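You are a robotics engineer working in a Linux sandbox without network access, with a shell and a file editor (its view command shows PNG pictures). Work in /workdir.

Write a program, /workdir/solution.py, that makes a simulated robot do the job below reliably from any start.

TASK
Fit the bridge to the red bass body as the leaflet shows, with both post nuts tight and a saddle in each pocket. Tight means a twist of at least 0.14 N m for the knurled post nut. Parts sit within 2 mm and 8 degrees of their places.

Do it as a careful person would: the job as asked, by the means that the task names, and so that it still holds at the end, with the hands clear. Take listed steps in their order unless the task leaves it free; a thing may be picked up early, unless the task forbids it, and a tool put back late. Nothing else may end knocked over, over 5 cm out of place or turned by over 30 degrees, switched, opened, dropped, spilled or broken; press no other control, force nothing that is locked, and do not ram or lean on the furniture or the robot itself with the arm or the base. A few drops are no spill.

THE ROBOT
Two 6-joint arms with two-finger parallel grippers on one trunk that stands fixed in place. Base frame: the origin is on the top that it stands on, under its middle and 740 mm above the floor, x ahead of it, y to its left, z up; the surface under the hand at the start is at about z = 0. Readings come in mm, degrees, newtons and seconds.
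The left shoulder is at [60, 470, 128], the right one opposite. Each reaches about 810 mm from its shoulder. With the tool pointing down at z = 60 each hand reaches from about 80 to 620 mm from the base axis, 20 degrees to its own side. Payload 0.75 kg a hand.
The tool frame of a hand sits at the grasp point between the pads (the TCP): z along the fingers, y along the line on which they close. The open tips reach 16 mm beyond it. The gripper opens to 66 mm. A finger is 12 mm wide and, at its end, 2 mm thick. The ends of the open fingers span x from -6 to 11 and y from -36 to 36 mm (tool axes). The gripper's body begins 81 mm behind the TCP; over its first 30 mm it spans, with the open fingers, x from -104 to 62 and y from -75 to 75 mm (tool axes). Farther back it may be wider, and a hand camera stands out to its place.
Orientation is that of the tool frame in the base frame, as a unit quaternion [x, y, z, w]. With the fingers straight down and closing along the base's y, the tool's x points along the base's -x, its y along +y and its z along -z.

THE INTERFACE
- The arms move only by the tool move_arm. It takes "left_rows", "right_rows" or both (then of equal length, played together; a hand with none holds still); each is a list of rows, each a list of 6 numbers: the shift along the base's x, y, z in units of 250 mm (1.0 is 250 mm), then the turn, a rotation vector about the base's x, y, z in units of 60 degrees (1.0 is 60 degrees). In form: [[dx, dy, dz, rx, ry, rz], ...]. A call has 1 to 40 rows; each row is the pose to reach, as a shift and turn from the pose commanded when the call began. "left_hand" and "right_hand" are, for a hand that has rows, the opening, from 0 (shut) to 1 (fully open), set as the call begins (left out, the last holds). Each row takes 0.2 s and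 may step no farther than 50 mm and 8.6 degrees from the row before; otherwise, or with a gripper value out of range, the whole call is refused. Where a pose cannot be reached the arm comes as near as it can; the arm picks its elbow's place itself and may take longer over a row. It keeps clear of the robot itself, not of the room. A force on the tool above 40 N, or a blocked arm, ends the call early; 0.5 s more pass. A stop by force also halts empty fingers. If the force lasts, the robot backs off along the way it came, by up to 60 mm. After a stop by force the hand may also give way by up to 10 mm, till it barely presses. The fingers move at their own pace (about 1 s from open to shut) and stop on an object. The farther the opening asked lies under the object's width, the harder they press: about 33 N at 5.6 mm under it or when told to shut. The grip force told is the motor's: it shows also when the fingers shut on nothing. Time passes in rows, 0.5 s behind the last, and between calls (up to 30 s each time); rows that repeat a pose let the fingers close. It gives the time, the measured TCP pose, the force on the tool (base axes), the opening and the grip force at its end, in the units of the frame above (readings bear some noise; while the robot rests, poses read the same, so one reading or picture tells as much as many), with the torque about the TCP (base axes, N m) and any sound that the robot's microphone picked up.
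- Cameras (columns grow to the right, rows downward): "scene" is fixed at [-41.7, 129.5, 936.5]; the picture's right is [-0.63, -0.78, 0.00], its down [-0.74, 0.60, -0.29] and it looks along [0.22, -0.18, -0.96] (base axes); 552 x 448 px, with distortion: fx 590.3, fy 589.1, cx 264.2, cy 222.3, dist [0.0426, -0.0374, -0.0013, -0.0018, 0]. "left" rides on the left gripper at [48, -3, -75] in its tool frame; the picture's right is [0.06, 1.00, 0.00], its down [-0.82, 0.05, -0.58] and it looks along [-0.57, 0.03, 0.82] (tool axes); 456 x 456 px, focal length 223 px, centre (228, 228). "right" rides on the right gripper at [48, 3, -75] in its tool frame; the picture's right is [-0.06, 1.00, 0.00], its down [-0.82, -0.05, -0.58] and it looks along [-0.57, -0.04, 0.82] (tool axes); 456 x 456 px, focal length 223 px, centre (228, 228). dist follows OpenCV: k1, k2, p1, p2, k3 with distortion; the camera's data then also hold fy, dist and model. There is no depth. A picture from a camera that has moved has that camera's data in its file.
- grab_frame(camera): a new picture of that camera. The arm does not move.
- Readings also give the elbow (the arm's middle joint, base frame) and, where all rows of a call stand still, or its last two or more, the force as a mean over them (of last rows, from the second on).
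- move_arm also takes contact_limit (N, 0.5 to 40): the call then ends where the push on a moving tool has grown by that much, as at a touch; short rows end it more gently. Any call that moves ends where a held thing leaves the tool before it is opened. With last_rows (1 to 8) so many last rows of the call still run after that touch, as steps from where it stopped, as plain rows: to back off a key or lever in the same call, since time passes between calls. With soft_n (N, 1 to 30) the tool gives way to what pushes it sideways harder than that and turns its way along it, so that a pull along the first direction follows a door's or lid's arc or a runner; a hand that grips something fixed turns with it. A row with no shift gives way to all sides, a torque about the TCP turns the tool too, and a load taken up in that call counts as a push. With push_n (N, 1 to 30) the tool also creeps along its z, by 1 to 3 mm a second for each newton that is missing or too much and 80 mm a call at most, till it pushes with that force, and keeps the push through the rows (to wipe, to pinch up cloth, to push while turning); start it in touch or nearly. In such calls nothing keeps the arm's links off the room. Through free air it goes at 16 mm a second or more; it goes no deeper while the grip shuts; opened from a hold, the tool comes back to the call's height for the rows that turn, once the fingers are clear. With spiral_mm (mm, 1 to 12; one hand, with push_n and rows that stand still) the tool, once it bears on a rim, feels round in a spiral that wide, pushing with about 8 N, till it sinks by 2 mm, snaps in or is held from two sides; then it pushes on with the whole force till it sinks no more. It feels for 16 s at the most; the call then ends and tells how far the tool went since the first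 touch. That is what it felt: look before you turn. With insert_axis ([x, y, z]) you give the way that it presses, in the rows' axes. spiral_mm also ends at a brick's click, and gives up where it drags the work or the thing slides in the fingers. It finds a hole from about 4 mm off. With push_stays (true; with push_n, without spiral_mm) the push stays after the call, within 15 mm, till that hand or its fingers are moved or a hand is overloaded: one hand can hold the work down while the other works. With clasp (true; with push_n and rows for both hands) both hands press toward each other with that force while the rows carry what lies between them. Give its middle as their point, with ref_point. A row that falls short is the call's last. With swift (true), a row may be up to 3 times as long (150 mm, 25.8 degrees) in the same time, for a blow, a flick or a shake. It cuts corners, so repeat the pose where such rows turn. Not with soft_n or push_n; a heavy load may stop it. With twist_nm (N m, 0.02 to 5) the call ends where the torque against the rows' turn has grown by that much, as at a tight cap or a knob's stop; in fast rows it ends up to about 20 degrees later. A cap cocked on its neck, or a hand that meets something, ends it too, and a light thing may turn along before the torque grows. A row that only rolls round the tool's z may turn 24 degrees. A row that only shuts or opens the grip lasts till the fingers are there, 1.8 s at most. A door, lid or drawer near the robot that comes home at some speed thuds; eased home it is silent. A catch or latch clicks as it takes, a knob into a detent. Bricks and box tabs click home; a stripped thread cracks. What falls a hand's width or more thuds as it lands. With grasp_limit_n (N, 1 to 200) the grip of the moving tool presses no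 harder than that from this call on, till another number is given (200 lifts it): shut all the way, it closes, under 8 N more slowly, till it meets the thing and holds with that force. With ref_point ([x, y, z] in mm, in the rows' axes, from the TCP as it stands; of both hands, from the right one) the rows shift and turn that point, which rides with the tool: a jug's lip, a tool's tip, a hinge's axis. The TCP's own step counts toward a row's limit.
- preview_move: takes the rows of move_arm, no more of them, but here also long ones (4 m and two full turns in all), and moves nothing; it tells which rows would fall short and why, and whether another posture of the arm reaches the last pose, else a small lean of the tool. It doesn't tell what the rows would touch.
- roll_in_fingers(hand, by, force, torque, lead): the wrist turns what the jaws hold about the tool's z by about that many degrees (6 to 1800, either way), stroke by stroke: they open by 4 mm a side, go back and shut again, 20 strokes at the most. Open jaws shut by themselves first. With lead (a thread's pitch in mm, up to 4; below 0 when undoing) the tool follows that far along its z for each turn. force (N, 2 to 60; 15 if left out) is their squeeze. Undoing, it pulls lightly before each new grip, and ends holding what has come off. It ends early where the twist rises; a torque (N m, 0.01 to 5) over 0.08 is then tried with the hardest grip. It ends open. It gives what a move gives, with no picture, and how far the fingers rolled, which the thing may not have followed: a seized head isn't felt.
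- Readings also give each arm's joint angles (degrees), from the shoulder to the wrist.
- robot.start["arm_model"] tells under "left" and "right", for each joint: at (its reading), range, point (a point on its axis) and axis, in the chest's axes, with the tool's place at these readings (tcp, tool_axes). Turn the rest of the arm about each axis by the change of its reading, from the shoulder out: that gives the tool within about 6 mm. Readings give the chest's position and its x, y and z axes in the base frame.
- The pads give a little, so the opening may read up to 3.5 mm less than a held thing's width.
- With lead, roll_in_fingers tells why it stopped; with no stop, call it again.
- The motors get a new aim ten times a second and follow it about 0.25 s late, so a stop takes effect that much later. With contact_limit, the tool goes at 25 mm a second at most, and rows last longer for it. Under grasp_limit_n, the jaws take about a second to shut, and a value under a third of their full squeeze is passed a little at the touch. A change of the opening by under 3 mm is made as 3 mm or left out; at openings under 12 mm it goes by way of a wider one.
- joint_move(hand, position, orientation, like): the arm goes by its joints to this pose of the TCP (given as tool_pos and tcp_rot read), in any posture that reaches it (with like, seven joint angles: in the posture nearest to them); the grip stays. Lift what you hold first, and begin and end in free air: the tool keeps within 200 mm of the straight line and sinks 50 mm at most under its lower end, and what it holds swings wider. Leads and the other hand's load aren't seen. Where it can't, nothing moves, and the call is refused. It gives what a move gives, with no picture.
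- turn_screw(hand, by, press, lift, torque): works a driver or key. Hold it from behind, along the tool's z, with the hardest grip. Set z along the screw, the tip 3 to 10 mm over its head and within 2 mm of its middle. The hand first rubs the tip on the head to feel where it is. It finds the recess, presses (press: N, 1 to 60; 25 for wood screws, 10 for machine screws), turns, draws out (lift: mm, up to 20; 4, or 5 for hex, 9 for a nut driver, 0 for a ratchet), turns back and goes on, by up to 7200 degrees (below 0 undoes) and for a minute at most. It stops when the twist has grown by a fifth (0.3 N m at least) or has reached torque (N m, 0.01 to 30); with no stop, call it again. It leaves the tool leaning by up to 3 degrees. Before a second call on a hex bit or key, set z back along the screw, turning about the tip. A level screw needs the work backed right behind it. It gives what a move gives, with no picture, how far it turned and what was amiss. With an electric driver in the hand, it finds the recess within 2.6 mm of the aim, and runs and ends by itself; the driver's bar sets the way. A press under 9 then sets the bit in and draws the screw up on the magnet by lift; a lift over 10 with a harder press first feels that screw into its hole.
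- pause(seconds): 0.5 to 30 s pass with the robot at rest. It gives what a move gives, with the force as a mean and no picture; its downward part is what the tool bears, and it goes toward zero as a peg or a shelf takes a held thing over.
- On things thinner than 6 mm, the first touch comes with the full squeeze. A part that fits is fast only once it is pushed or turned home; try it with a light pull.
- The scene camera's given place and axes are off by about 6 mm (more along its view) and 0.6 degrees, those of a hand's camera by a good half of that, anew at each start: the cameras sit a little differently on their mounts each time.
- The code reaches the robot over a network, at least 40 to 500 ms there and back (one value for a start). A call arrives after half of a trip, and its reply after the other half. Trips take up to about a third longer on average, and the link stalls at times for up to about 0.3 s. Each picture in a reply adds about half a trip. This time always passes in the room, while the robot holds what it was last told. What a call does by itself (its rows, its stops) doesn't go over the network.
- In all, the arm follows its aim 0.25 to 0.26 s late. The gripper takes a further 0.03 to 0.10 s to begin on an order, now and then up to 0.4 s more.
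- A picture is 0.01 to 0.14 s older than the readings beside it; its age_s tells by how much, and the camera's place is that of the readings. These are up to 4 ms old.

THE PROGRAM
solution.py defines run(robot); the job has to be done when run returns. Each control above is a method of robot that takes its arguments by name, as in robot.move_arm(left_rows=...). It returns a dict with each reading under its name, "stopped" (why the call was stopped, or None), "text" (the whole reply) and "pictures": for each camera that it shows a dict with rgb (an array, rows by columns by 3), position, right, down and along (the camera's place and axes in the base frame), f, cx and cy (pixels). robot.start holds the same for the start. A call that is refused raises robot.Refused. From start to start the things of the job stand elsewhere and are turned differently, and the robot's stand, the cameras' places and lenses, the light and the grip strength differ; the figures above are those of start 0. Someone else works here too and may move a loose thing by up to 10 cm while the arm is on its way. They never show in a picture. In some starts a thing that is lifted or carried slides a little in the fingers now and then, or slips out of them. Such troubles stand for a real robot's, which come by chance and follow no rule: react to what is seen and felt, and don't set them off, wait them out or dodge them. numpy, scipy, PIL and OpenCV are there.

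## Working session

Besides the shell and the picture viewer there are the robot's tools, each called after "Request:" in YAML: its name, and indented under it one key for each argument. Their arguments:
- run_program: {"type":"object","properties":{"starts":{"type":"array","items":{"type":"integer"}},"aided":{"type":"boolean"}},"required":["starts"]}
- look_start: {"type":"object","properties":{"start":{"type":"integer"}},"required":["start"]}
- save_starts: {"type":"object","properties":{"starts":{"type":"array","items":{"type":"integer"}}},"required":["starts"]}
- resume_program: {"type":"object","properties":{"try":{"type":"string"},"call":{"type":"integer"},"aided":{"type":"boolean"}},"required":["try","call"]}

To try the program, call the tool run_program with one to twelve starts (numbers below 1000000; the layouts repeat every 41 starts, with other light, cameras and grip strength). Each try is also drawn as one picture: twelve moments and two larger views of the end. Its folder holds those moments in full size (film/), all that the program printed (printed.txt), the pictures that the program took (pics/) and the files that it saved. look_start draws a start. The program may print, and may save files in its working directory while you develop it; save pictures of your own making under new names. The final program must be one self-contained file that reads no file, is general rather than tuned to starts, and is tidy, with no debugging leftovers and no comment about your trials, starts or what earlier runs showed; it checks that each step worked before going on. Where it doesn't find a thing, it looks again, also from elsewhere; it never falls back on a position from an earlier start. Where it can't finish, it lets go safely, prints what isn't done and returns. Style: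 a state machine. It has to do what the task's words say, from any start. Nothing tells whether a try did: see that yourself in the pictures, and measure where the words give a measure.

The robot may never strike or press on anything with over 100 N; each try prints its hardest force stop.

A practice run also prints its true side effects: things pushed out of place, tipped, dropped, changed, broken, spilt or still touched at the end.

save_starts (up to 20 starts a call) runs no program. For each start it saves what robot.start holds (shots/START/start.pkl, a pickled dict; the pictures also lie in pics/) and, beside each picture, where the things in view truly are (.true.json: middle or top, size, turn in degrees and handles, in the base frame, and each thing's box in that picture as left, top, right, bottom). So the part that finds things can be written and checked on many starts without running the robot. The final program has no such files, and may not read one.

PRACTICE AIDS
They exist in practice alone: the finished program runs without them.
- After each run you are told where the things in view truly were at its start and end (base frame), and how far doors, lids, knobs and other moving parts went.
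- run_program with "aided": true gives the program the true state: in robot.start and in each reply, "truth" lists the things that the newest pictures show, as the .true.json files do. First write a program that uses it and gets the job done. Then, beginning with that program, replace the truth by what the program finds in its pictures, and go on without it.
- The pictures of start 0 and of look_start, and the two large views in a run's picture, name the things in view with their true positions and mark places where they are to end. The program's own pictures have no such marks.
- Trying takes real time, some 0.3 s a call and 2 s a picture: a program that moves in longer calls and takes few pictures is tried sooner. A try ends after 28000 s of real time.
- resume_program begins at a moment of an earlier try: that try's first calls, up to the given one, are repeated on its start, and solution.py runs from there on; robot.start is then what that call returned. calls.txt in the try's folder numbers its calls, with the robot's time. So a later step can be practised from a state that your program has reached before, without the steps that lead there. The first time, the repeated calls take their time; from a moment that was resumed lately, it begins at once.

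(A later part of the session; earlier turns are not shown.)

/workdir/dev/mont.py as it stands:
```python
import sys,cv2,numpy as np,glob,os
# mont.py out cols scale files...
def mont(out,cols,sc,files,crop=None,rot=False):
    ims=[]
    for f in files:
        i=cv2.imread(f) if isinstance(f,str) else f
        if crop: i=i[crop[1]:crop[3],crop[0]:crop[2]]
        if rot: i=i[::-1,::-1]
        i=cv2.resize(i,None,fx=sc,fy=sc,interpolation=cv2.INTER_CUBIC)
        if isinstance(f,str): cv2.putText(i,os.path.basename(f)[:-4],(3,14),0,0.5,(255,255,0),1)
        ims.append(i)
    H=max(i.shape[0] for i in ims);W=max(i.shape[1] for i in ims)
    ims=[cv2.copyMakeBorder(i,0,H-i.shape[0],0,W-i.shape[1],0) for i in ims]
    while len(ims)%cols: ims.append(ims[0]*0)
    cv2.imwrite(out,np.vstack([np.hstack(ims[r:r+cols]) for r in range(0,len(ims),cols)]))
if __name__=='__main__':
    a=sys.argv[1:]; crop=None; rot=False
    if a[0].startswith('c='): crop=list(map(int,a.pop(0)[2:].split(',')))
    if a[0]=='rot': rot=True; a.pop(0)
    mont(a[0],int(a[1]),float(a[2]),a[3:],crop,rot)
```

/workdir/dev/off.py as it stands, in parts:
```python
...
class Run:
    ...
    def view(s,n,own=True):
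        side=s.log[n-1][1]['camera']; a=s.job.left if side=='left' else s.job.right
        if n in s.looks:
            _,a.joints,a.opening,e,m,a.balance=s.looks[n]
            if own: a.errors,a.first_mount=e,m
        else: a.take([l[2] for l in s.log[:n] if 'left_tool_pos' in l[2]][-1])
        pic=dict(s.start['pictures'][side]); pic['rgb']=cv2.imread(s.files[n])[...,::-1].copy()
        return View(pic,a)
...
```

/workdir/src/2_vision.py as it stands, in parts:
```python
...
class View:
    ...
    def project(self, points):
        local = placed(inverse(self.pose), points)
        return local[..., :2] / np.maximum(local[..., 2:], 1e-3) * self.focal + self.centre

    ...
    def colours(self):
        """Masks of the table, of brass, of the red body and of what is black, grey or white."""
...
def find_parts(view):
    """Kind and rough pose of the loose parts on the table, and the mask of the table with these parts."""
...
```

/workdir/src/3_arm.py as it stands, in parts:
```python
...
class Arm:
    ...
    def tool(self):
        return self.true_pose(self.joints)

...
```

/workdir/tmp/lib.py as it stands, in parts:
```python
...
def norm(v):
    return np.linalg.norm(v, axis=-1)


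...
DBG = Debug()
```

```bash
cd /workdir && for s in 34 4; do echo "== $s"; grep -E "tight|== screw" runs/025_start$s/trace.txt | grep -v "== " | cut -c1-110 | awk '{printf "%s %s %s %s %s %s | ", $1,$3,$4,$5,$6,$(NF-1); if (NR%3==0) print ""}' ; echo; done
```

```text
== 34
#143 0.13 0.06 0.14 17.0 58.0, | #144 0.09 0.06 0.09 17.0 58.0, | #145 0.01 0.06 0.09 16.6 58.0, | 
#146 0.04 0.06 0.03 16.6 58.0, | #147 0.01 0.06 0.06 16.6 58.0, | #148 0.04 0.06 0.11 16.6 58.0, | 
#149 0.07 0.06 0.14 16.6 58.0, | #150 0.15 0.06 0.26 16.6 58.0, | #151 0.12 0.06 0.15 16.6 58.0, | 
#152 0.05 0.06 0.18 17.0 58.0, | #153 0.1 0.06 0.16 17.0 57.0, | #154 0.04 0.06 0.1 17.0 57.0, | 
#155 -0.05 0.06 0.1 17.0 57.0, | #156 -0.01 0.06 0.05 16.6 57.0, | #157 -0.08 0.06 0.01 16.6 57.0, | 
#158 0.01 0.06 0.14 16.6 57.0, | #159 0.01 0.06 0.11 16.6 57.0, | #160 0.06 0.06 0.22 16.6 57.0, | 
#161 0.03 0.06 0.14 16.6 57.0, | #162 0.07 0.06 0.21 17.0 57.0, | #163 0.02 0.06 0.22 17.0 57.0, | 
#186 0.18 0.03 0.23 16.6 57.0, | #187 0.19 0.03 0.15 17.0 56.0, | #188 0.16 0.03 0.15 17.0 56.0, | 
#189 0.13 0.03 0.12 17.0 56.0, | #190 0.14 0.03 0.12 16.6 56.0, | #191 0.13 0.03 0.04 16.6 56.0, | 
#192 0.14 0.03 0.12 16.6 56.0, | #193 0.18 0.03 0.11 16.6 56.0, | #194 0.23 0.03 0.17 16.6 56.0, | 
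#195 0.24 0.03 0.24 16.6 56.0, | #196 0.26 0.03 0.19 16.6 56.0, | #197 0.21 0.03 0.12 17.0 56.0, | 
#198 0.26 0.03 0.17 17.0 55.0, | #199 0.24 0.03 0.12 17.0 55.0, | #304 0.08 0.15 0.18 16.6 -61.0, | 
#305 0.15 0.15 0.26 16.6 -64.0, | #306 0.14 0.15 0.24 16.6 -65.0, | #307 0.1 0.15 0.19 16.6 -65.0, | 
#308 0.08 0.15 0.19 17.0 -65.0, | #309 0.12 0.15 0.18 17.0 -65.0, | #310 -0.02 0.15 0.07 17.0 -65.0, | 
#311 0.01 0.15 0.12 16.6 -65.0, | #312 -0.04 0.15 0.07 16.6 -65.0, | #313 0.01 0.15 0.13 16.6 -65.0, | 
#314 0.04 0.15 0.2 16.6 -65.0, | #315 0.04 0.15 0.2 16.6 -66.0, | #316 0.06 0.15 0.17 16.6 -66.0, | 
#317 0.06 0.15 0.16 16.6 -66.0, | #318 0.05 0.15 0.19 17.0 -66.0, | #319 0.04 0.15 0.19 17.0 -66.0, | 
#320 -0.02 0.15 0.11 17.0 -66.0, | #321 -0.05 0.15 0.11 16.6 -66.0, | #322 -0.04 0.15 0.06 16.6 -66.0, | 
#323 -0.09 0.15 0.09 16.6 -66.0, | #324 -0.06 0.15 0.13 16.6 -67.0, | #343 0.17 0.02 0.16 16.6 -67.0, | 
#344 0.15 0.02 0.23 16.6 -67.0, | #345 0.21 0.02 0.26 16.6 -67.0, | #346 0.2 0.02 0.29 16.6 -67.0, | 
#347 0.18 0.02 0.21 16.6 -67.0, | #348 0.18 0.02 0.26 17.0 -67.0, | #349 0.14 0.02 0.18 17.0 -67.0, | 
#350 0.15 0.02 0.17 17.0 -68.0, | #351 0.11 0.02 0.08 16.6 -68.0, | #352 0.14 0.02 0.13 16.6 -68.0, | 
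#353 0.13 0.02 0.18 16.6 -68.0, | #354 0.17 0.02 0.13 16.6 -68.0, | #355 0.2 0.02 0.22 16.6 -68.0, | 
#356 0.22 0.02 0.25 16.6 -68.0, | 
== 4
#177 0.12 0.08 0.13 16.8 53.0, | #178 0.02 0.08 0.14 16.8 53.0, | #179 0.01 0.08 0.11 16.8 53.0, | 
#180 -0.01 0.08 0.07 16.5 53.0, | #181 0.03 0.08 0.15 16.5 53.0, | #182 0.1 0.08 0.19 16.5 53.0, | 
#183 0.09 0.08 0.2 16.5 53.0, | #184 0.12 0.08 0.23 16.5 53.0, | #185 0.1 0.08 0.32 16.8 53.0, | 
#186 0.1 0.08 0.22 16.8 52.0, | #187 0.04 0.08 0.19 16.8 52.0, | #188 0.05 0.08 0.13 16.8 52.0, | 
#189 -0.01 0.08 0.09 16.8 52.0, | #190 -0.03 0.08 0.06 16.5 52.0, | #191 -0.04 0.08 0.13 16.5 52.0, | 
#192 0.02 0.08 0.11 16.5 52.0, | #193 0.06 0.08 0.25 16.5 52.0, | #194 0.08 0.08 0.23 16.5 51.0, | 
#195 0.07 0.08 0.24 16.8 51.0, | #196 0.05 0.08 0.19 16.8 51.0, | #197 -0.0 0.08 0.19 16.8 51.0, | 
#220 0.16 0.06 0.21 16.8 51.0, | #221 0.11 0.06 0.16 16.8 51.0, | #222 0.12 0.06 0.19 16.8 50.0, | 
#223 0.12 0.06 0.14 16.8 50.0, | #224 0.08 0.06 0.13 16.8 50.0, | #225 0.07 0.06 0.07 16.5 50.0, | 
#226 0.12 0.06 0.16 16.5 50.0, | #227 0.17 0.06 0.21 16.5 50.0, | #228 0.21 0.06 0.23 16.5 50.0, | 
#229 0.27 0.06 0.28 16.5 50.0, | #230 0.21 0.06 0.27 16.8 50.0, | #231 0.2 0.06 0.19 16.8 49.0, | 
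#232 0.19 0.06 0.21 16.8 49.0, | #233 0.16 0.06 0.15 16.8 49.0, | #335 0.15 0.0 0.23 16.8 64.0, | 
#336 0.15 0.0 0.13 16.8 64.0, | #337 0.12 0.0 0.11 16.8 64.0, | #338 0.09 0.0 0.1 16.8 64.0, | 
#339 0.06 0.0 0.07 16.5 64.0, | #340 0.12 0.0 0.19 16.5 64.0, | #341 0.16 0.0 0.19 16.5 64.0, | 
#342 0.18 0.0 0.22 16.5 63.0, | #343 0.18 0.0 0.23 16.5 62.0, | #344 0.18 0.0 0.25 16.8 62.0, | 
#345 0.14 0.0 0.18 16.8 61.0, | #346 0.15 0.0 0.25 16.8 61.0, | #347 0.18 0.0 0.16 16.8 61.0, | 
#348 0.08 0.0 0.07 16.8 61.0, | #349 0.07 0.0 0.11 16.5 61.0, | 
```

```bash
cd /workdir && grep -nE "==|Setback|plan|new|measure|fallen|rummage|SOUND|stopped: [^N]" runs/025_start7/trace.txt | awk 'f||/== choose 5/{f=1;print}' | cut -c1-170 | head -90
```

```text
606:#576 == choose 5
607:#576 == approach 5
608:#576 plan saddle right 6.2 True [199.84  63.2   21.5    0.    -0.    88.47]
609:#578 measure saddle 68 0.76 [199.85  60.42   1.09   0.15   0.06  89.11] 
610:#578 plan saddle right 6.0 True [199.91  62.91  21.79   0.     0.    89.11]
611:#578 == grasp 5
612:#580 measure saddle 55 0.61 [200.08  60.36   0.9    0.26   0.21  87.97] 
616:#584 measure saddle 43 0.48 [199.78  60.93   0.1    0.11   0.04  90.62] 
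617:Setback: the saddle is not where it was
618:#584 == recover 5
619:#586 == retrace 5
620:#588 == choose 5
621:#588 == approach 5
622:#588 plan saddle left 12.0 False [202.6   60.26  21.79  -0.    -0.    -2.03]
623:#591 measure saddle 89 0.99 [198.47  60.21  -0.96   0.44   0.18  90.19] 
624:#591 plan saddle right 12.1 False [201.02  60.2   19.74   0.     0.     0.18]
625:#594 measure saddle 87 0.97 [199.6   61.26   0.92   0.17   0.13  90.73] 
626:#594 plan saddle left 12.0 False [202.13  61.29  21.62   0.    -0.     0.73]
627:#597 measure saddle 84 0.93 [198.64  59.98  -0.88   0.17  -0.14  90.59] 
628:#597 plan saddle right 12.1 False [201.14  59.98  19.82   0.    -0.     0.59]
629:#600 measure saddle 82 0.91 [199.85  60.79  -0.07   0.37  -0.12  90.64] 
630:#600 plan saddle left 12.1 False [202.37  60.78  20.63   0.     0.     0.64]
631:#603 measure saddle 90 1.0 [198.48  60.1   -1.04   0.73  -0.32  90.53] 
632:#603 plan saddle right 12.2 False [201.01  60.04  19.66   0.    -0.     0.53]
633:#606 measure saddle 87 0.97 [199.49  61.16   0.59   0.8   -0.27  90.7 ] 
634:Setback: the saddle does not stay put
635:#606 == recover 5
636:#608 == retrace 5
637:#610 == choose 5
638:#610 == approach 5
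639:#610 plan saddle right 12.1 True [341.99   2.54  20.63   0.    -0.    61.2 ]
640:#612 measure saddle 69 0.77 [340.62   0.41  -0.24  -0.06  -0.03  61.39] 
641:#612 plan saddle right 12.0 True [341.81   2.61  20.46   0.     0.    61.39]
642:#612 == grasp 5
643:#614 measure saddle 54 0.6 [340.76   0.57  -0.52  -0.07  -0.05  60.95] 
647:#618 measure saddle 50 0.56 [340.5    0.04   0.08  -0.23  -0.11  62.25] 
652:#622 measure saddle 41 0.46 [341.02   0.94  -1.37  -0.07  -0.07  60.  ] 
653:Setback: the saddle is not where it was
654:#622 == recover 5
655:#624 == retrace 5
656:#626 == choose 5
657:#626 == approach 5
658:#626 plan saddle left 14.3 False [342.71  -1.12  20.46  -0.    -0.   -27.75]
659:#629 measure saddle 80 0.89 [339.88   0.48   0.01   0.26  -0.19  59.46] 
660:#629 plan saddle left 14.2 False [342.03  -0.83  20.71   0.     0.   -30.54]
661:#629 == grasp 5
662:#631 measure saddle 81 0.9 [339.82   0.36  -0.2    0.39   0.    59.99] 
666:#635 measure saddle 67 0.74 [340.19   0.3   -0.91   0.06   0.    60.81] 
670:#638 measure saddle 64 0.71 [340.4    0.05  -1.2    0.07  -0.02  60.5 ] 
673:#641 == set_down 5
676:#647 == approach 5
677:#647 plan saddle right 0.4 True [340.48   1.68  20.7    0.    -0.    60.09]
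678:#650 fallen saddle [(0.49, 44), (0.51, 50), (0.45, 52), (0.74, 55)]
679:#650 measure saddle 55 0.74 [335.61  -2.21  13.85  44.06 162.92  38.69] 
680:#650 plan saddle left 44.0 False [ 340.18    5.63   20.41  -41.68  -23.94 -114.5 ]
681:#653 fallen saddle [(0.62, 56), (0.93, 99), (0.55, 65), (0.84, 62)]
682:#653 measure saddle 99 0.93 [342.82  -4.56   4.95  52.81 -90.6  -90.02] 
683:#653 plan saddle right 14.4 False [331.55   1.78  17.73 -10.26 -39.1  -28.18]
684:#656 measure saddle 109 0.95 [340.34  -0.18  -1.16   0.19  -0.02  57.92] 
685:#656 plan saddle right 0.6 True [341.68   1.92  19.54   0.    -0.    57.92]
686:#658 measure saddle 71 0.79 [338.61   0.66  -0.51   0.16  -0.27  60.99] 
687:#658 plan saddle right 0.0 True [339.81   2.81  20.19   0.     0.    61.  ]
688:#658 == grasp 5
689:#660 measure saddle 55 0.61 [338.41   0.25   0.11   0.14  -0.22  62.13] 
692:#663 measure saddle 50 0.56 [338.58   0.72  -0.93   0.05  -0.29  61.14] 
696:#666 measure saddle 45 0.5 [338.92   1.61  -1.52   0.32  -0.63  59.83] 
697:Setback: the saddle is not where it was
698:#666 == recover 5
699:#668 == retrace 5
700:#670 == choose 5
701:#670 == approach 5
702:#670 plan saddle right 6.1 True [339.76   2.88  20.19   0.     0.    61.14]
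703:#672 fallen saddle [(0.63, 57), (0.6, 47), (0.38, 41), (0.35, 35)]
704:#672 measure saddle 57 0.63 [338.82   0.52  -0.45   0.1   -0.44  62.13] 
705:#672 plan saddle right 6.1 True [339.95   2.69  20.25   0.    -0.    62.13]
706:#672 == grasp 5
707:#674 measure saddle 52 0.58 [338.89   0.41  -0.55   0.09  -0.55  62.15] 
711:#678 measure saddle 47 0.52 [338.67   0.99  -1.12   0.    -0.47  60.68] 
712:Setback: the saddle is not where it was
713:#678 == recover 5
714:#680 == retrace 5
715:#682 == choose 5
716:#682 == approach 5
717:#682 plan saddle right 12.1 True [340.02   2.59  20.25   0.    -0.    62.15]
718:#684 measure saddle 69 0.77 [338.71   0.82  -1.05   0.09  -0.84  61.15] 
719:#684 plan saddle right 12.1 True [339.83   2.95  19.65   0.    -0.    61.15]
720:#684 == grasp 5
721:#686 measure saddle 54 0.6 [338.66   1.08  -1.27   0.24  -1.12  60.22] 
725:#690 measure saddle 44 0.49 [338.95   1.65  -1.51   0.1   -1.02  60.52] 
726:Setback: the saddle is not where it was
```

```bash
cd /workdir && D=runs/025_start7/dbg && python3 dev/mont.py tmp/m.png 5 0.8 $D/578_saddle.png $D/580_saddle.png $D/584_saddle.png $D/591_saddle.png $D/594_saddle.png $D/612_saddle.png $D/614_saddle.png $D/618_saddle.png $D/622_saddle.png $D/635_saddle.png $D/650_saddle.png $D/653_saddle.png $D/656_saddle.png $D/660_saddle.png $D/666_saddle.png
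```

```text
(no output)
```

View /workdir/tmp/m.png

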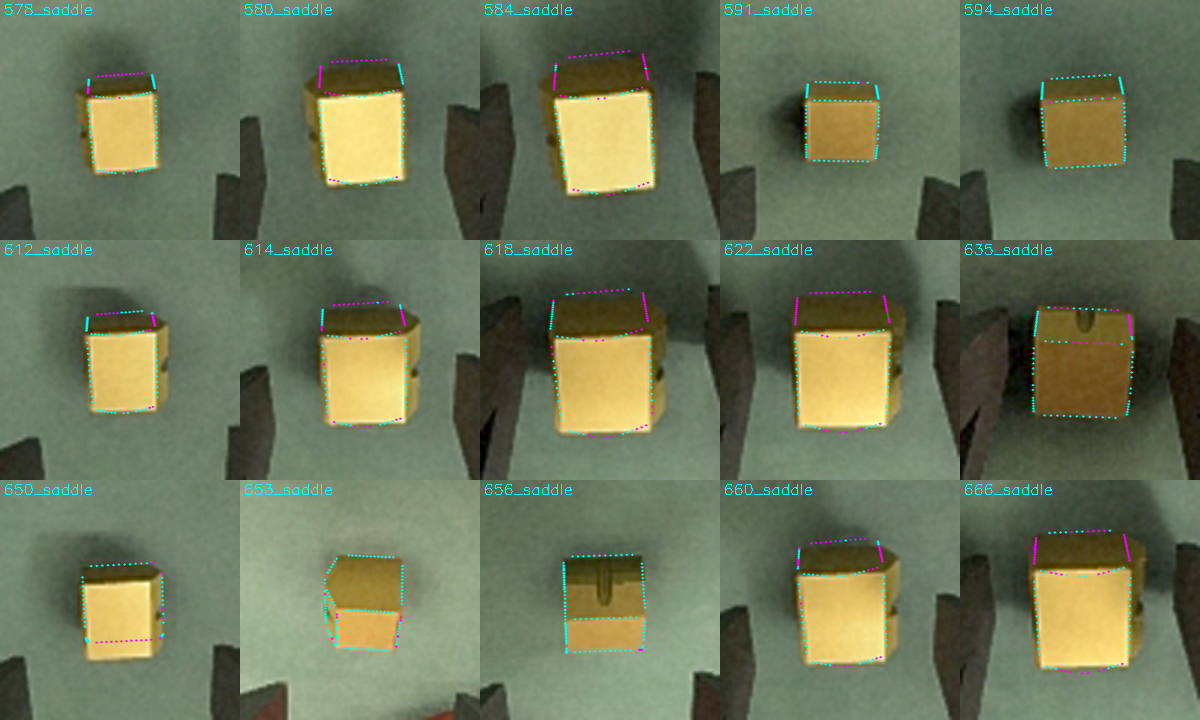

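```bash
cd /workdir && sed -n '1,605p' runs/025_start7/trace.txt | grep -nE "==|Setback|plan|new|measure|fallen|rummage|SOUND|stopped: [^N]|parts|spot|in hand|tight route|grasp off" | grep -vE "== (screw|tighten)" | cut -c1-200 | awk '/== choose 3/{f=1} f||/parts/' | head -120
```

```text
21:body [ 380.37 -139.46    0.26] parts [('saddle', 218, -24, 0), ('saddle', 555, 144, 0), ('saddle', 453, 78, 0), ('saddle', 202, 31, 0), ('bar', 409, 3, 6), ('nut', 85, -7, 0), ('nut', 300, -6, 0)]
378:#361 == choose 3
379:#361 == approach 4
380:#361 plan saddle right 0.0 True [204.17  31.28  20.7    0.     0.     0.  ]
381:#363 fallen saddle [(0.41, 47), (0.56, 61), (0.49, 49), (0.54, 55)]
382:#363 measure saddle 61 0.56 [211.04  26.07   7.39  46.58 -96.36 -96.35] 
383:#363 plan saddle left 14.4 False [200.89  34.08  20.21 -13.36 -38.47 -36.71]
384:#366 measure saddle 80 0.89 [208.45  26.33   4.66  47.29 -96.26 -95.82] 
385:#366 plan saddle left 14.0 False [198.22  34.24  17.44 -13.16 -38.52 -36.15]
386:#366 == grasp 4
387:#368 measure saddle 97 0.84 [209.09  25.44   4.19  46.49 -97.17 -96.9 ] 
391:#372 measure saddle 72 0.8 [208.36  25.33   4.55  45.12 -97.92 -98.  ] 
392:#372 grasp off [ 1.24 -0.67 -0.56  0.99 -0.12  0.58]
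395:#375 measure saddle 78 0.87 [208.69  25.1    4.68  44.66 -98.5  -98.07] 
396:#375 grasp off [-0.07  0.33  0.76  0.27  0.08  0.84]
397:#378 in hand 38 0.97 change [ 0.    0.02  0.07 -0.05  0.49  0.21] at [-1.73  0.02 18.93] width 12.9
398:#378 == set_down 4
399:#378 spot 1.0 [181.18  40.   -89.79]
400:#380 in hand 37 0.95 change [-0.15 -0.03 -1.54  0.05 -2.94 -0.15] at [-1.88 -0.01 17.4 ] width 12.9
401:#384 == approach 4
402:#384 plan saddle right 0.5 True [181.29  42.38  20.7    0.     0.    90.11]
403:#387 measure saddle 0 0.0 [180.62  39.06  -0.03   0.    -0.   -91.4 ] ('TRUE', [212.0, 129.0, 6.0], -179.0, 90)
404:Setback: the saddle is not where it was
405:#387 == recover 4
406:#389 == retrace 4
407:#391 new saddle [210.49 130.19   0.  ]
408:#391 == choose 4
409:#391 == approach 4
410:#391 plan saddle left 8.0 False [212.99 130.19  20.7    0.     0.     0.  ]
411:#394 fallen saddle [(0.43, 39), (0.47, 46), (0.44, 48), (0.84, 62)]
412:#394 measure saddle 76 0.84 [207.77 127.94  -0.6   -0.06  -0.08  88.1 ] ('TRUE', [320.0, -144.0, 62.0], -73.0, 0)
413:#394 plan saddle left 8.0 False [210.26 127.85  20.1    0.    -0.    -1.9 ]
414:#394 == grasp 4
415:#396 measure saddle 84 0.93 [207.97 127.98  -1.32   0.06  -0.27  88.4 ] ('TRUE', [320.0, -144.0, 62.0], -73.0, 0)
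418:#399 measure saddle 84 0.93 [208.3  127.99  -1.29   0.09  -0.11  88.71] ('TRUE', [320.0, -144.0, 62.0], -73.0, 0)
419:#399 grasp off [-0.33  0.59  0.18 -0.34  0.07 -0.16]
420:#402 in hand 33 0.97 change [-0.46  0.    1.45 -0.08  1.39  0.22] at [ 1.72  0.   22.32] width 12.9
421:#402 == set_down 4
422:#402 spot 0.7 [200.  60.  90.]
423:#404 in hand 37 0.97 change [ 0.29  0.01  1.46  0.02  1.24 -0.02] at [ 2.01  0.01 23.78] width 12.9
424:#408 == approach 4
425:#408 plan saddle right 0.5 True [199.58  62.63  20.7   -0.     0.    89.93]
426:#411 measure saddle 64 0.71 [199.78  60.56   0.8    0.12   0.03  88.41] 
427:#411 plan saddle right 0.0 True [199.86  63.05  21.5    0.    -0.    88.41]
428:#411 == grasp 4
429:#413 measure saddle 58 0.64 [199.76  60.71   1.     0.18   0.11  88.47] 
433:#417 measure saddle 46 0.51 [199.9   61.35   0.17   0.24  -0.03  90.1 ] 
434:Setback: the saddle is not where it was
435:#417 == recover 4
436:#419 == retrace 4
437:#421 == choose 4
438:#421 == approach 4
439:#421 plan saddle left 8.0 False [455.68  77.79  20.7    0.     0.     0.  ]
440:#424 fallen saddle [(0.58, 67), (0.66, 78), (0.6, 61), (0.55, 56)]
441:#424 measure saddle 78 0.66 [450.01  81.3    9.14  86.33  30.15  29.76] 
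442:#424 plan saddle left 26.3 False [455.89  73.84  22.83  -0.    -0.   -51.73]
443:#426 measure saddle 72 0.73 [448.64  82.73   8.72  85.88  31.87  31.45] 
444:#426 plan saddle left 26.0 False [454.8   75.5   22.41  -0.    -0.   -49.53]
445:#426 == grasp 4
446:#428 measure saddle 84 0.86 [448.71  82.89   7.48  85.73  32.6   32.16] 
449:#431 measure saddle 62 0.84 [449.    82.9    8.86  85.86  32.25  31.8 ] 
450:#431 grasp off [ 0.31  0.21 -1.9   0.02  0.06  0.3 ]
454:#435 measure saddle 62 0.84 [448.92  82.61   8.64  85.84  32.37  32.03] 
455:#435 grasp off [ 0.79  0.03  2.51 -0.05  0.23 -0.35]
459:#439 measure saddle 63 0.85 [448.83  82.86   8.59  85.81  32.44  32.01] 
460:#439 grasp off [-0.81  0.14 -0.32  0.02 -0.19 -0.22]
461:#442 in hand 36 0.97 change [-0.02 -0.2   1.8   0.47 -3.93 -0.64] at [ 8.62 -0.2  15.2 ] width 12.9
462:#442 == set_down 4
463:#442 spot 1.8 [335.61   2.46  57.16]
464:#444 in hand 47 1.0 change [ 0.26  0.09  2.44 -0.01  0.18 -0.1 ] at [ 8.89 -0.11 17.64] width 12.9
465:#448 == approach 4
466:#448 plan saddle right 0.4 True [337.43   6.57  20.7    0.    -0.    60.88]
467:#451 fallen saddle [(0.52, 47), (0.51, 55), (0.66, 59), (0.64, 47)]
468:#451 measure saddle 78 0.87 [333.35   6.09  -0.26  -0.05  -0.15  61.95] ('TRUE', [335.0, 6.0, 6.0], -30.0, 90)
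469:#451 plan saddle right 0.0 True [334.51   8.3   20.44   0.    -0.    61.95]
470:#451 == grasp 4
471:#453 measure saddle 55 0.61 [333.52   6.18  -0.4   -0.14  -0.24  61.82] ('TRUE', [335.0, 6.0, 6.0], -30.0, 90)
474:#456 measure saddle 44 0.49 [333.5    6.8   -1.62   0.05  -0.4   61.09] ('TRUE', [335.0, 6.0, 6.0], -30.0, 90)
475:Setback: the saddle is not where it was
476:#456 == recover 4
477:#458 == retrace 4
478:#460 == choose 4
479:#460 == approach 4
480:#460 plan saddle right 6.1 True [334.68   8.37  20.44   0.    -0.    61.82]
481:#462 fallen saddle [(0.6, 54), (0.49, 52), (0.52, 56), (0.46, 46)]
482:#462 measure saddle 65 0.72 [333.42   6.06  -0.6    0.02  -0.    60.99] ('TRUE', [335.0, 6.0, 6.0], -30.0, 90)
483:#462 plan saddle right 6.0 True [334.63   8.25  20.1    0.    -0.    60.99]
484:#462 == grasp 4
485:#464 measure saddle 61 0.68 [333.07   5.93   0.39   0.06   0.09  62.05] ('TRUE', [335.0, 6.0, 6.0], -30.0, 90)
489:#468 measure saddle 41 0.46 [333.25   6.32  -1.01  -0.02  -0.02  61.24] ('TRUE', [335.0, 6.0, 6.0], -30.0, 90)
490:Setback: the saddle is not where it was
491:#468 == recover 4
492:#470 == retrace 4
493:#472 == choose 4
494:#472 == approach 4
495:#472 plan saddle right 12.1 True [334.24   8.13  20.1    0.    -0.    62.05]
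496:#474 fallen saddle [(0.5, 57), (0.5, 53), (0.45, 52), (0.55, 41)]
497:#474 measure saddle 62 0.69 [333.2    5.77  -0.18  -0.13  -0.11  62.95] ('TRUE', [335.0, 6.0, 6.0], -30.0, 90)
498:#474 plan saddle right 12.1 True [334.32   8.    20.52  -0.    -0.    62.95]
499:#474 == grasp 4
500:#476 measure saddle 54 0.6 [333.35   6.17  -0.18  -0.29  -0.23  62.2 ] ('TRUE', [335.0, 6.0, 6.0], -30.0, 90)
504:#480 measure saddle 45 0.5 [333.43   6.79  -1.22  -0.09  -0.33  61.39] ('TRUE', [335.0, 6.0, 6.0], -30.0, 90)
505:Setback: the saddle is not where it was
506:#480 == recover 4
507:#482 == retrace 4
508:#484 == choose 4
509:#484 == approach 4
510:#484 plan saddle left 14.2 False [335.55   5.01  20.52   0.     0.   -27.8 ]
511:#487 fallen saddle [(0.45, 52), (0.5, 39), (0.47, 47), (0.81, 60)]
512:#487 measure saddle 75 0.83 [332.33   6.02  -0.3    0.1   -0.05  61.89] ('TRUE', [375.0, -276.0, 32.0], -88.0, 0)
513:#487 plan saddle left 14.0 False [334.54   4.83  20.4   -0.    -0.   -28.11]
514:#487 == grasp 4
515:#489 measure saddle 78 0.87 [332.18   6.02  -0.77   0.14  -0.03  60.56] ('TRUE', [375.0, -276.0, 32.0], -88.0, 0)
519:#493 measure saddle 64 0.71 [332.8    5.8   -1.2   -0.06   0.11  61.28] ('TRUE', [375.0, -276.0, 32.0], -88.0, 0)
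520:#493 grasp off [-0.59 -0.6  -1.22  0.18  0.09 -0.64]
522:#495 measure saddle 73 0.81 [332.71   5.7   -1.04   0.03   0.09  60.79] ('TRUE', [375.0, -276.0, 32.0], -88.0, 0)
523:#495 grasp off [ 0.12  0.25  0.32 -0.14  0.17  0.56]
524:#498 in hand 29 0.78 change [-0.43 -0.13  1.04  0.02  0.58 -0.22] at [ 2.26 -0.13 22.05] width 12.9
525:#498 == set_down 4
526:#498 spot 0.1 [340.   0.  60.]
```

```bash
cd /workdir && D=runs/025_start7/dbg && python3 dev/mont.py tmp/m.png 5 0.8 $D/363_saddle.png $D/366_saddle.png $D/368_saddle.png $D/372_saddle.png $D/394_saddle.png $D/424_saddle.png $D/426_saddle.png $D/428_saddle.png $D/431_saddle.png $D/451_saddle.png; python3 - <<'EOF'
exec(open('/workdir/dev/off.py').read())
r=Run('025_start7')
print(r.log[362][2].keys()); print([t for t in r.log[362][2].get('truth',[]) if 'saddle' in t['name']])
for n in (363,424):
    v=r.view(n); print([(k,X[:3,3]) for k,X in find_parts(v)[0]])
    c=v.colours(); im=np.hstack([v.rgb[...,::-1], np.dstack([c.brass*255,c.table*128,c.grey*128]).astype(np.uint8)]); cv2.imwrite('/workdir/tmp/c%d.png'%n,im)
mont('/workdir/tmp/m2.png',1,1,['/workdir/tmp/c363.png','/workdir/tmp/c424.png']) if 0 else None
EOF
python3 dev/mont.py tmp/m2.png 1 1 tmp/c363.png tmp/c424.png
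```

```text
dict_keys(['stopped', 'text', 'taken', 'truth'])
[{'name': 'brass saddle', 'centre': [456.0, 77.0, 8.0], 'size': [12.0, 14.0, 15.0], 'yaw': 131.0, 'tilt': 0, 'foot_top_z': [0.0, 15.0]}, {'name': 'brass saddle', 'centre': [399.0, -143.0, 60.0], 'size': [12.0, 14.0, 15.0], 'yaw': 92.0, 'tilt': 0, 'foot_top_z': [53.0, 68.0]}, {'name': 'brass saddle', 'centre': [205.0, 32.0, 8.0], 'size': [12.0, 14.0, 15.0], 'yaw': -37.0, 'tilt': 0, 'foot_top_z': [0.0, 15.0]}, {'name': 'brass saddle', 'centre': [557.0, 143.0, 8.0], 'size': [12.0, 14.0, 15.0], 'yaw': 89.0, 'tilt': 0, 'foot_top_z': [0.0, 15.0]}]
[('saddle', array([204.03,  30.34,   0.  ]))]
[('saddle', array([454.65,  76.09,   0.  ]))]
```

View /workdir/tmp/m.png

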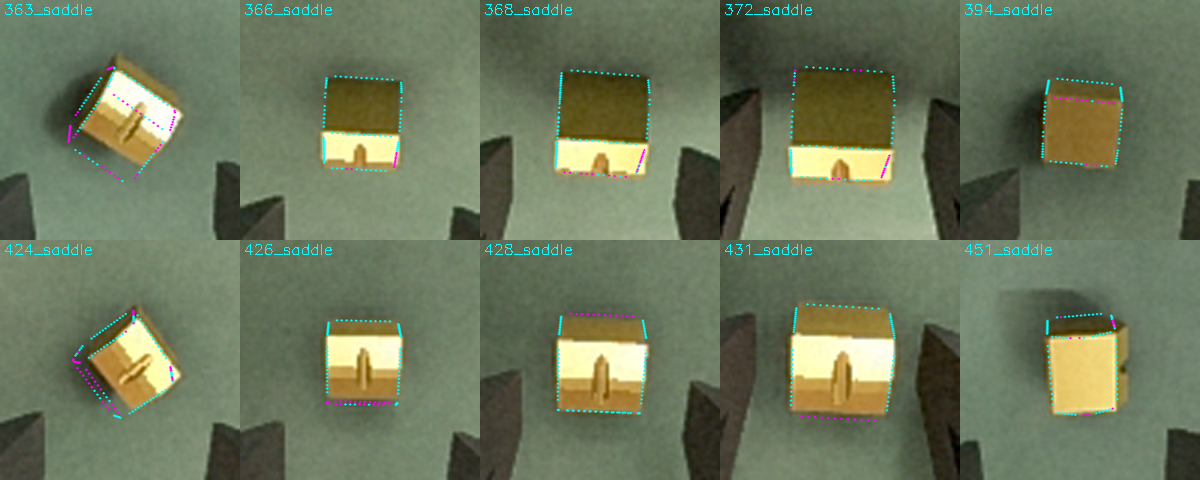

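View /workdir/tmp/m2.png

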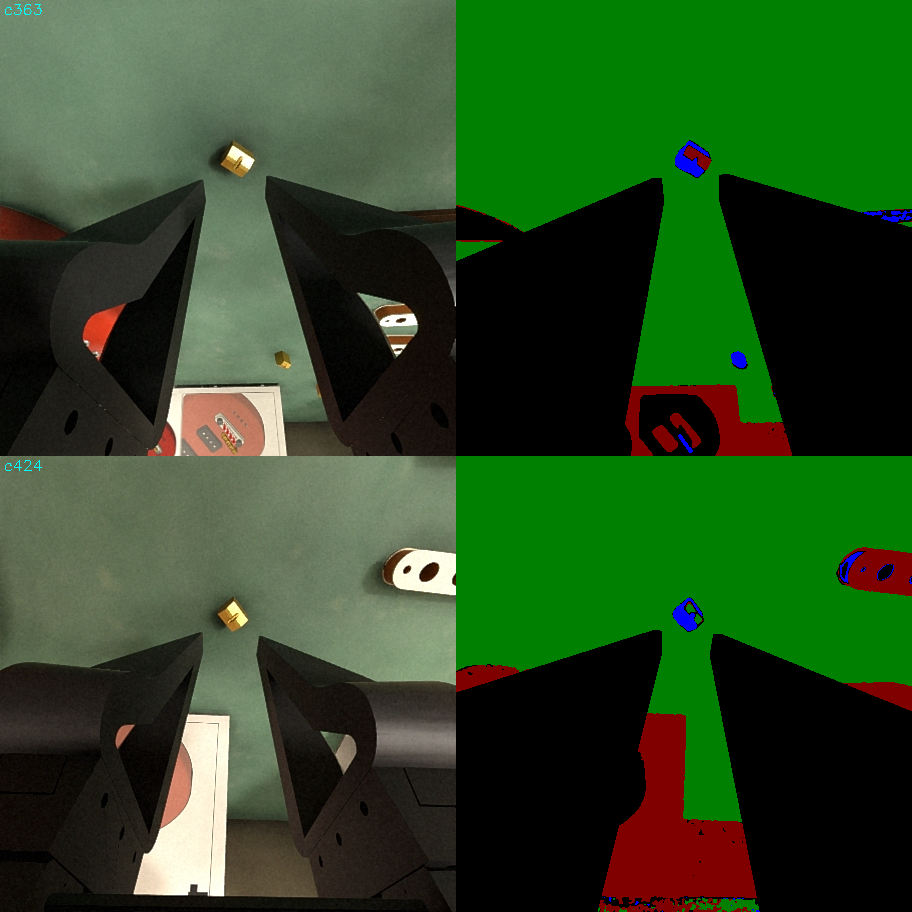

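```bash
cd /workdir && cat > dev/sadset.py <<'EOF'
# builds a set of close views of loose saddles, with truth
exec(open('/workdir/dev/off.py').read())
import re
def collect(runs,kind='saddle',word='saddle'):
    out=[]
    for d in runs:
        r=Run(d); tr=open(r.d+'/trace.txt').read()
        for m in re.finditer(r'#(\d+) measure %s'%kind,tr):
            n=int(m.group(1)); v=r.view(n); T=[t for t in r.log[n-1][2].get('truth',[]) if word in t['name']]
            if not T: continue
            t=min(T,key=lambda t:norm(np.array(t['centre'])-v.tool[:3,3]))
            if norm(np.array(t['centre'])-v.tool[:3,3])<80: out.append((d,n,t,v))
    return out
EOF
cat > tmp/s1.py <<'EOF'
exec(open('/workdir/dev/sadset.py').read())
DBG.quiet=True
S=collect(['024_start0','024_start9','024_start34']+['025_start%d'%s for s in (17,34,23,4,7,28)])
print(len(S), Counter((d,t['tilt']) for d,n,t,v in S))
def outline_of(view,point):
    mask=cv2.morphologyEx(view.colours().brass.astype(np.uint8),cv2.MORPH_CLOSE,np.ones((3,3),np.uint8))
    px=view.project(point); cs=cv2.findContours(mask,cv2.RETR_EXTERNAL,cv2.CHAIN_APPROX_NONE)[0]
    c=max(cs,key=lambda c:cv2.pointPolygonTest(cv2.convexHull(c),tuple(px),True))
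    return cv2.convexHull(c).astype(np.float32)
ims=[]
for d,n,t,v in S[::4][:60]:
    o=outline_of(v,np.array(t['centre'])); c=o[:,0].mean(0).astype(int); h=32
    im=cv2.resize(v.rgb[c[1]-h:c[1]+h,c[0]-h:c[0]+h,::-1],None,fx=2,fy=2,interpolation=cv2.INTER_CUBIC)
    cv2.polylines(im,[np.round(((o[:,0]-c+h+.5)*2-.5)*16).astype(np.int32)],True,(255,0,255),1,cv2.LINE_AA,4); ims.append(im)
while len(ims)%10: ims.append(0*ims[0])
cv2.imwrite('/workdir/tmp/m.png',np.vstack([np.hstack(ims[i:i+10]) for i in range(0,len(ims),10)]))
EOF
python3 tmp/s1.py
```

```text
290 Counter({('025_start7', 90): 82, ('025_start23', 0): 37, ('025_start4', 0): 28, ('025_start34', 0): 27, ('025_start7', 0): 23, ('024_start0', 0): 20, ('024_start9', 0): 20, ('024_start34', 0): 20, ('025_start28', 0): 18, ('025_start17', 0): 15})
```

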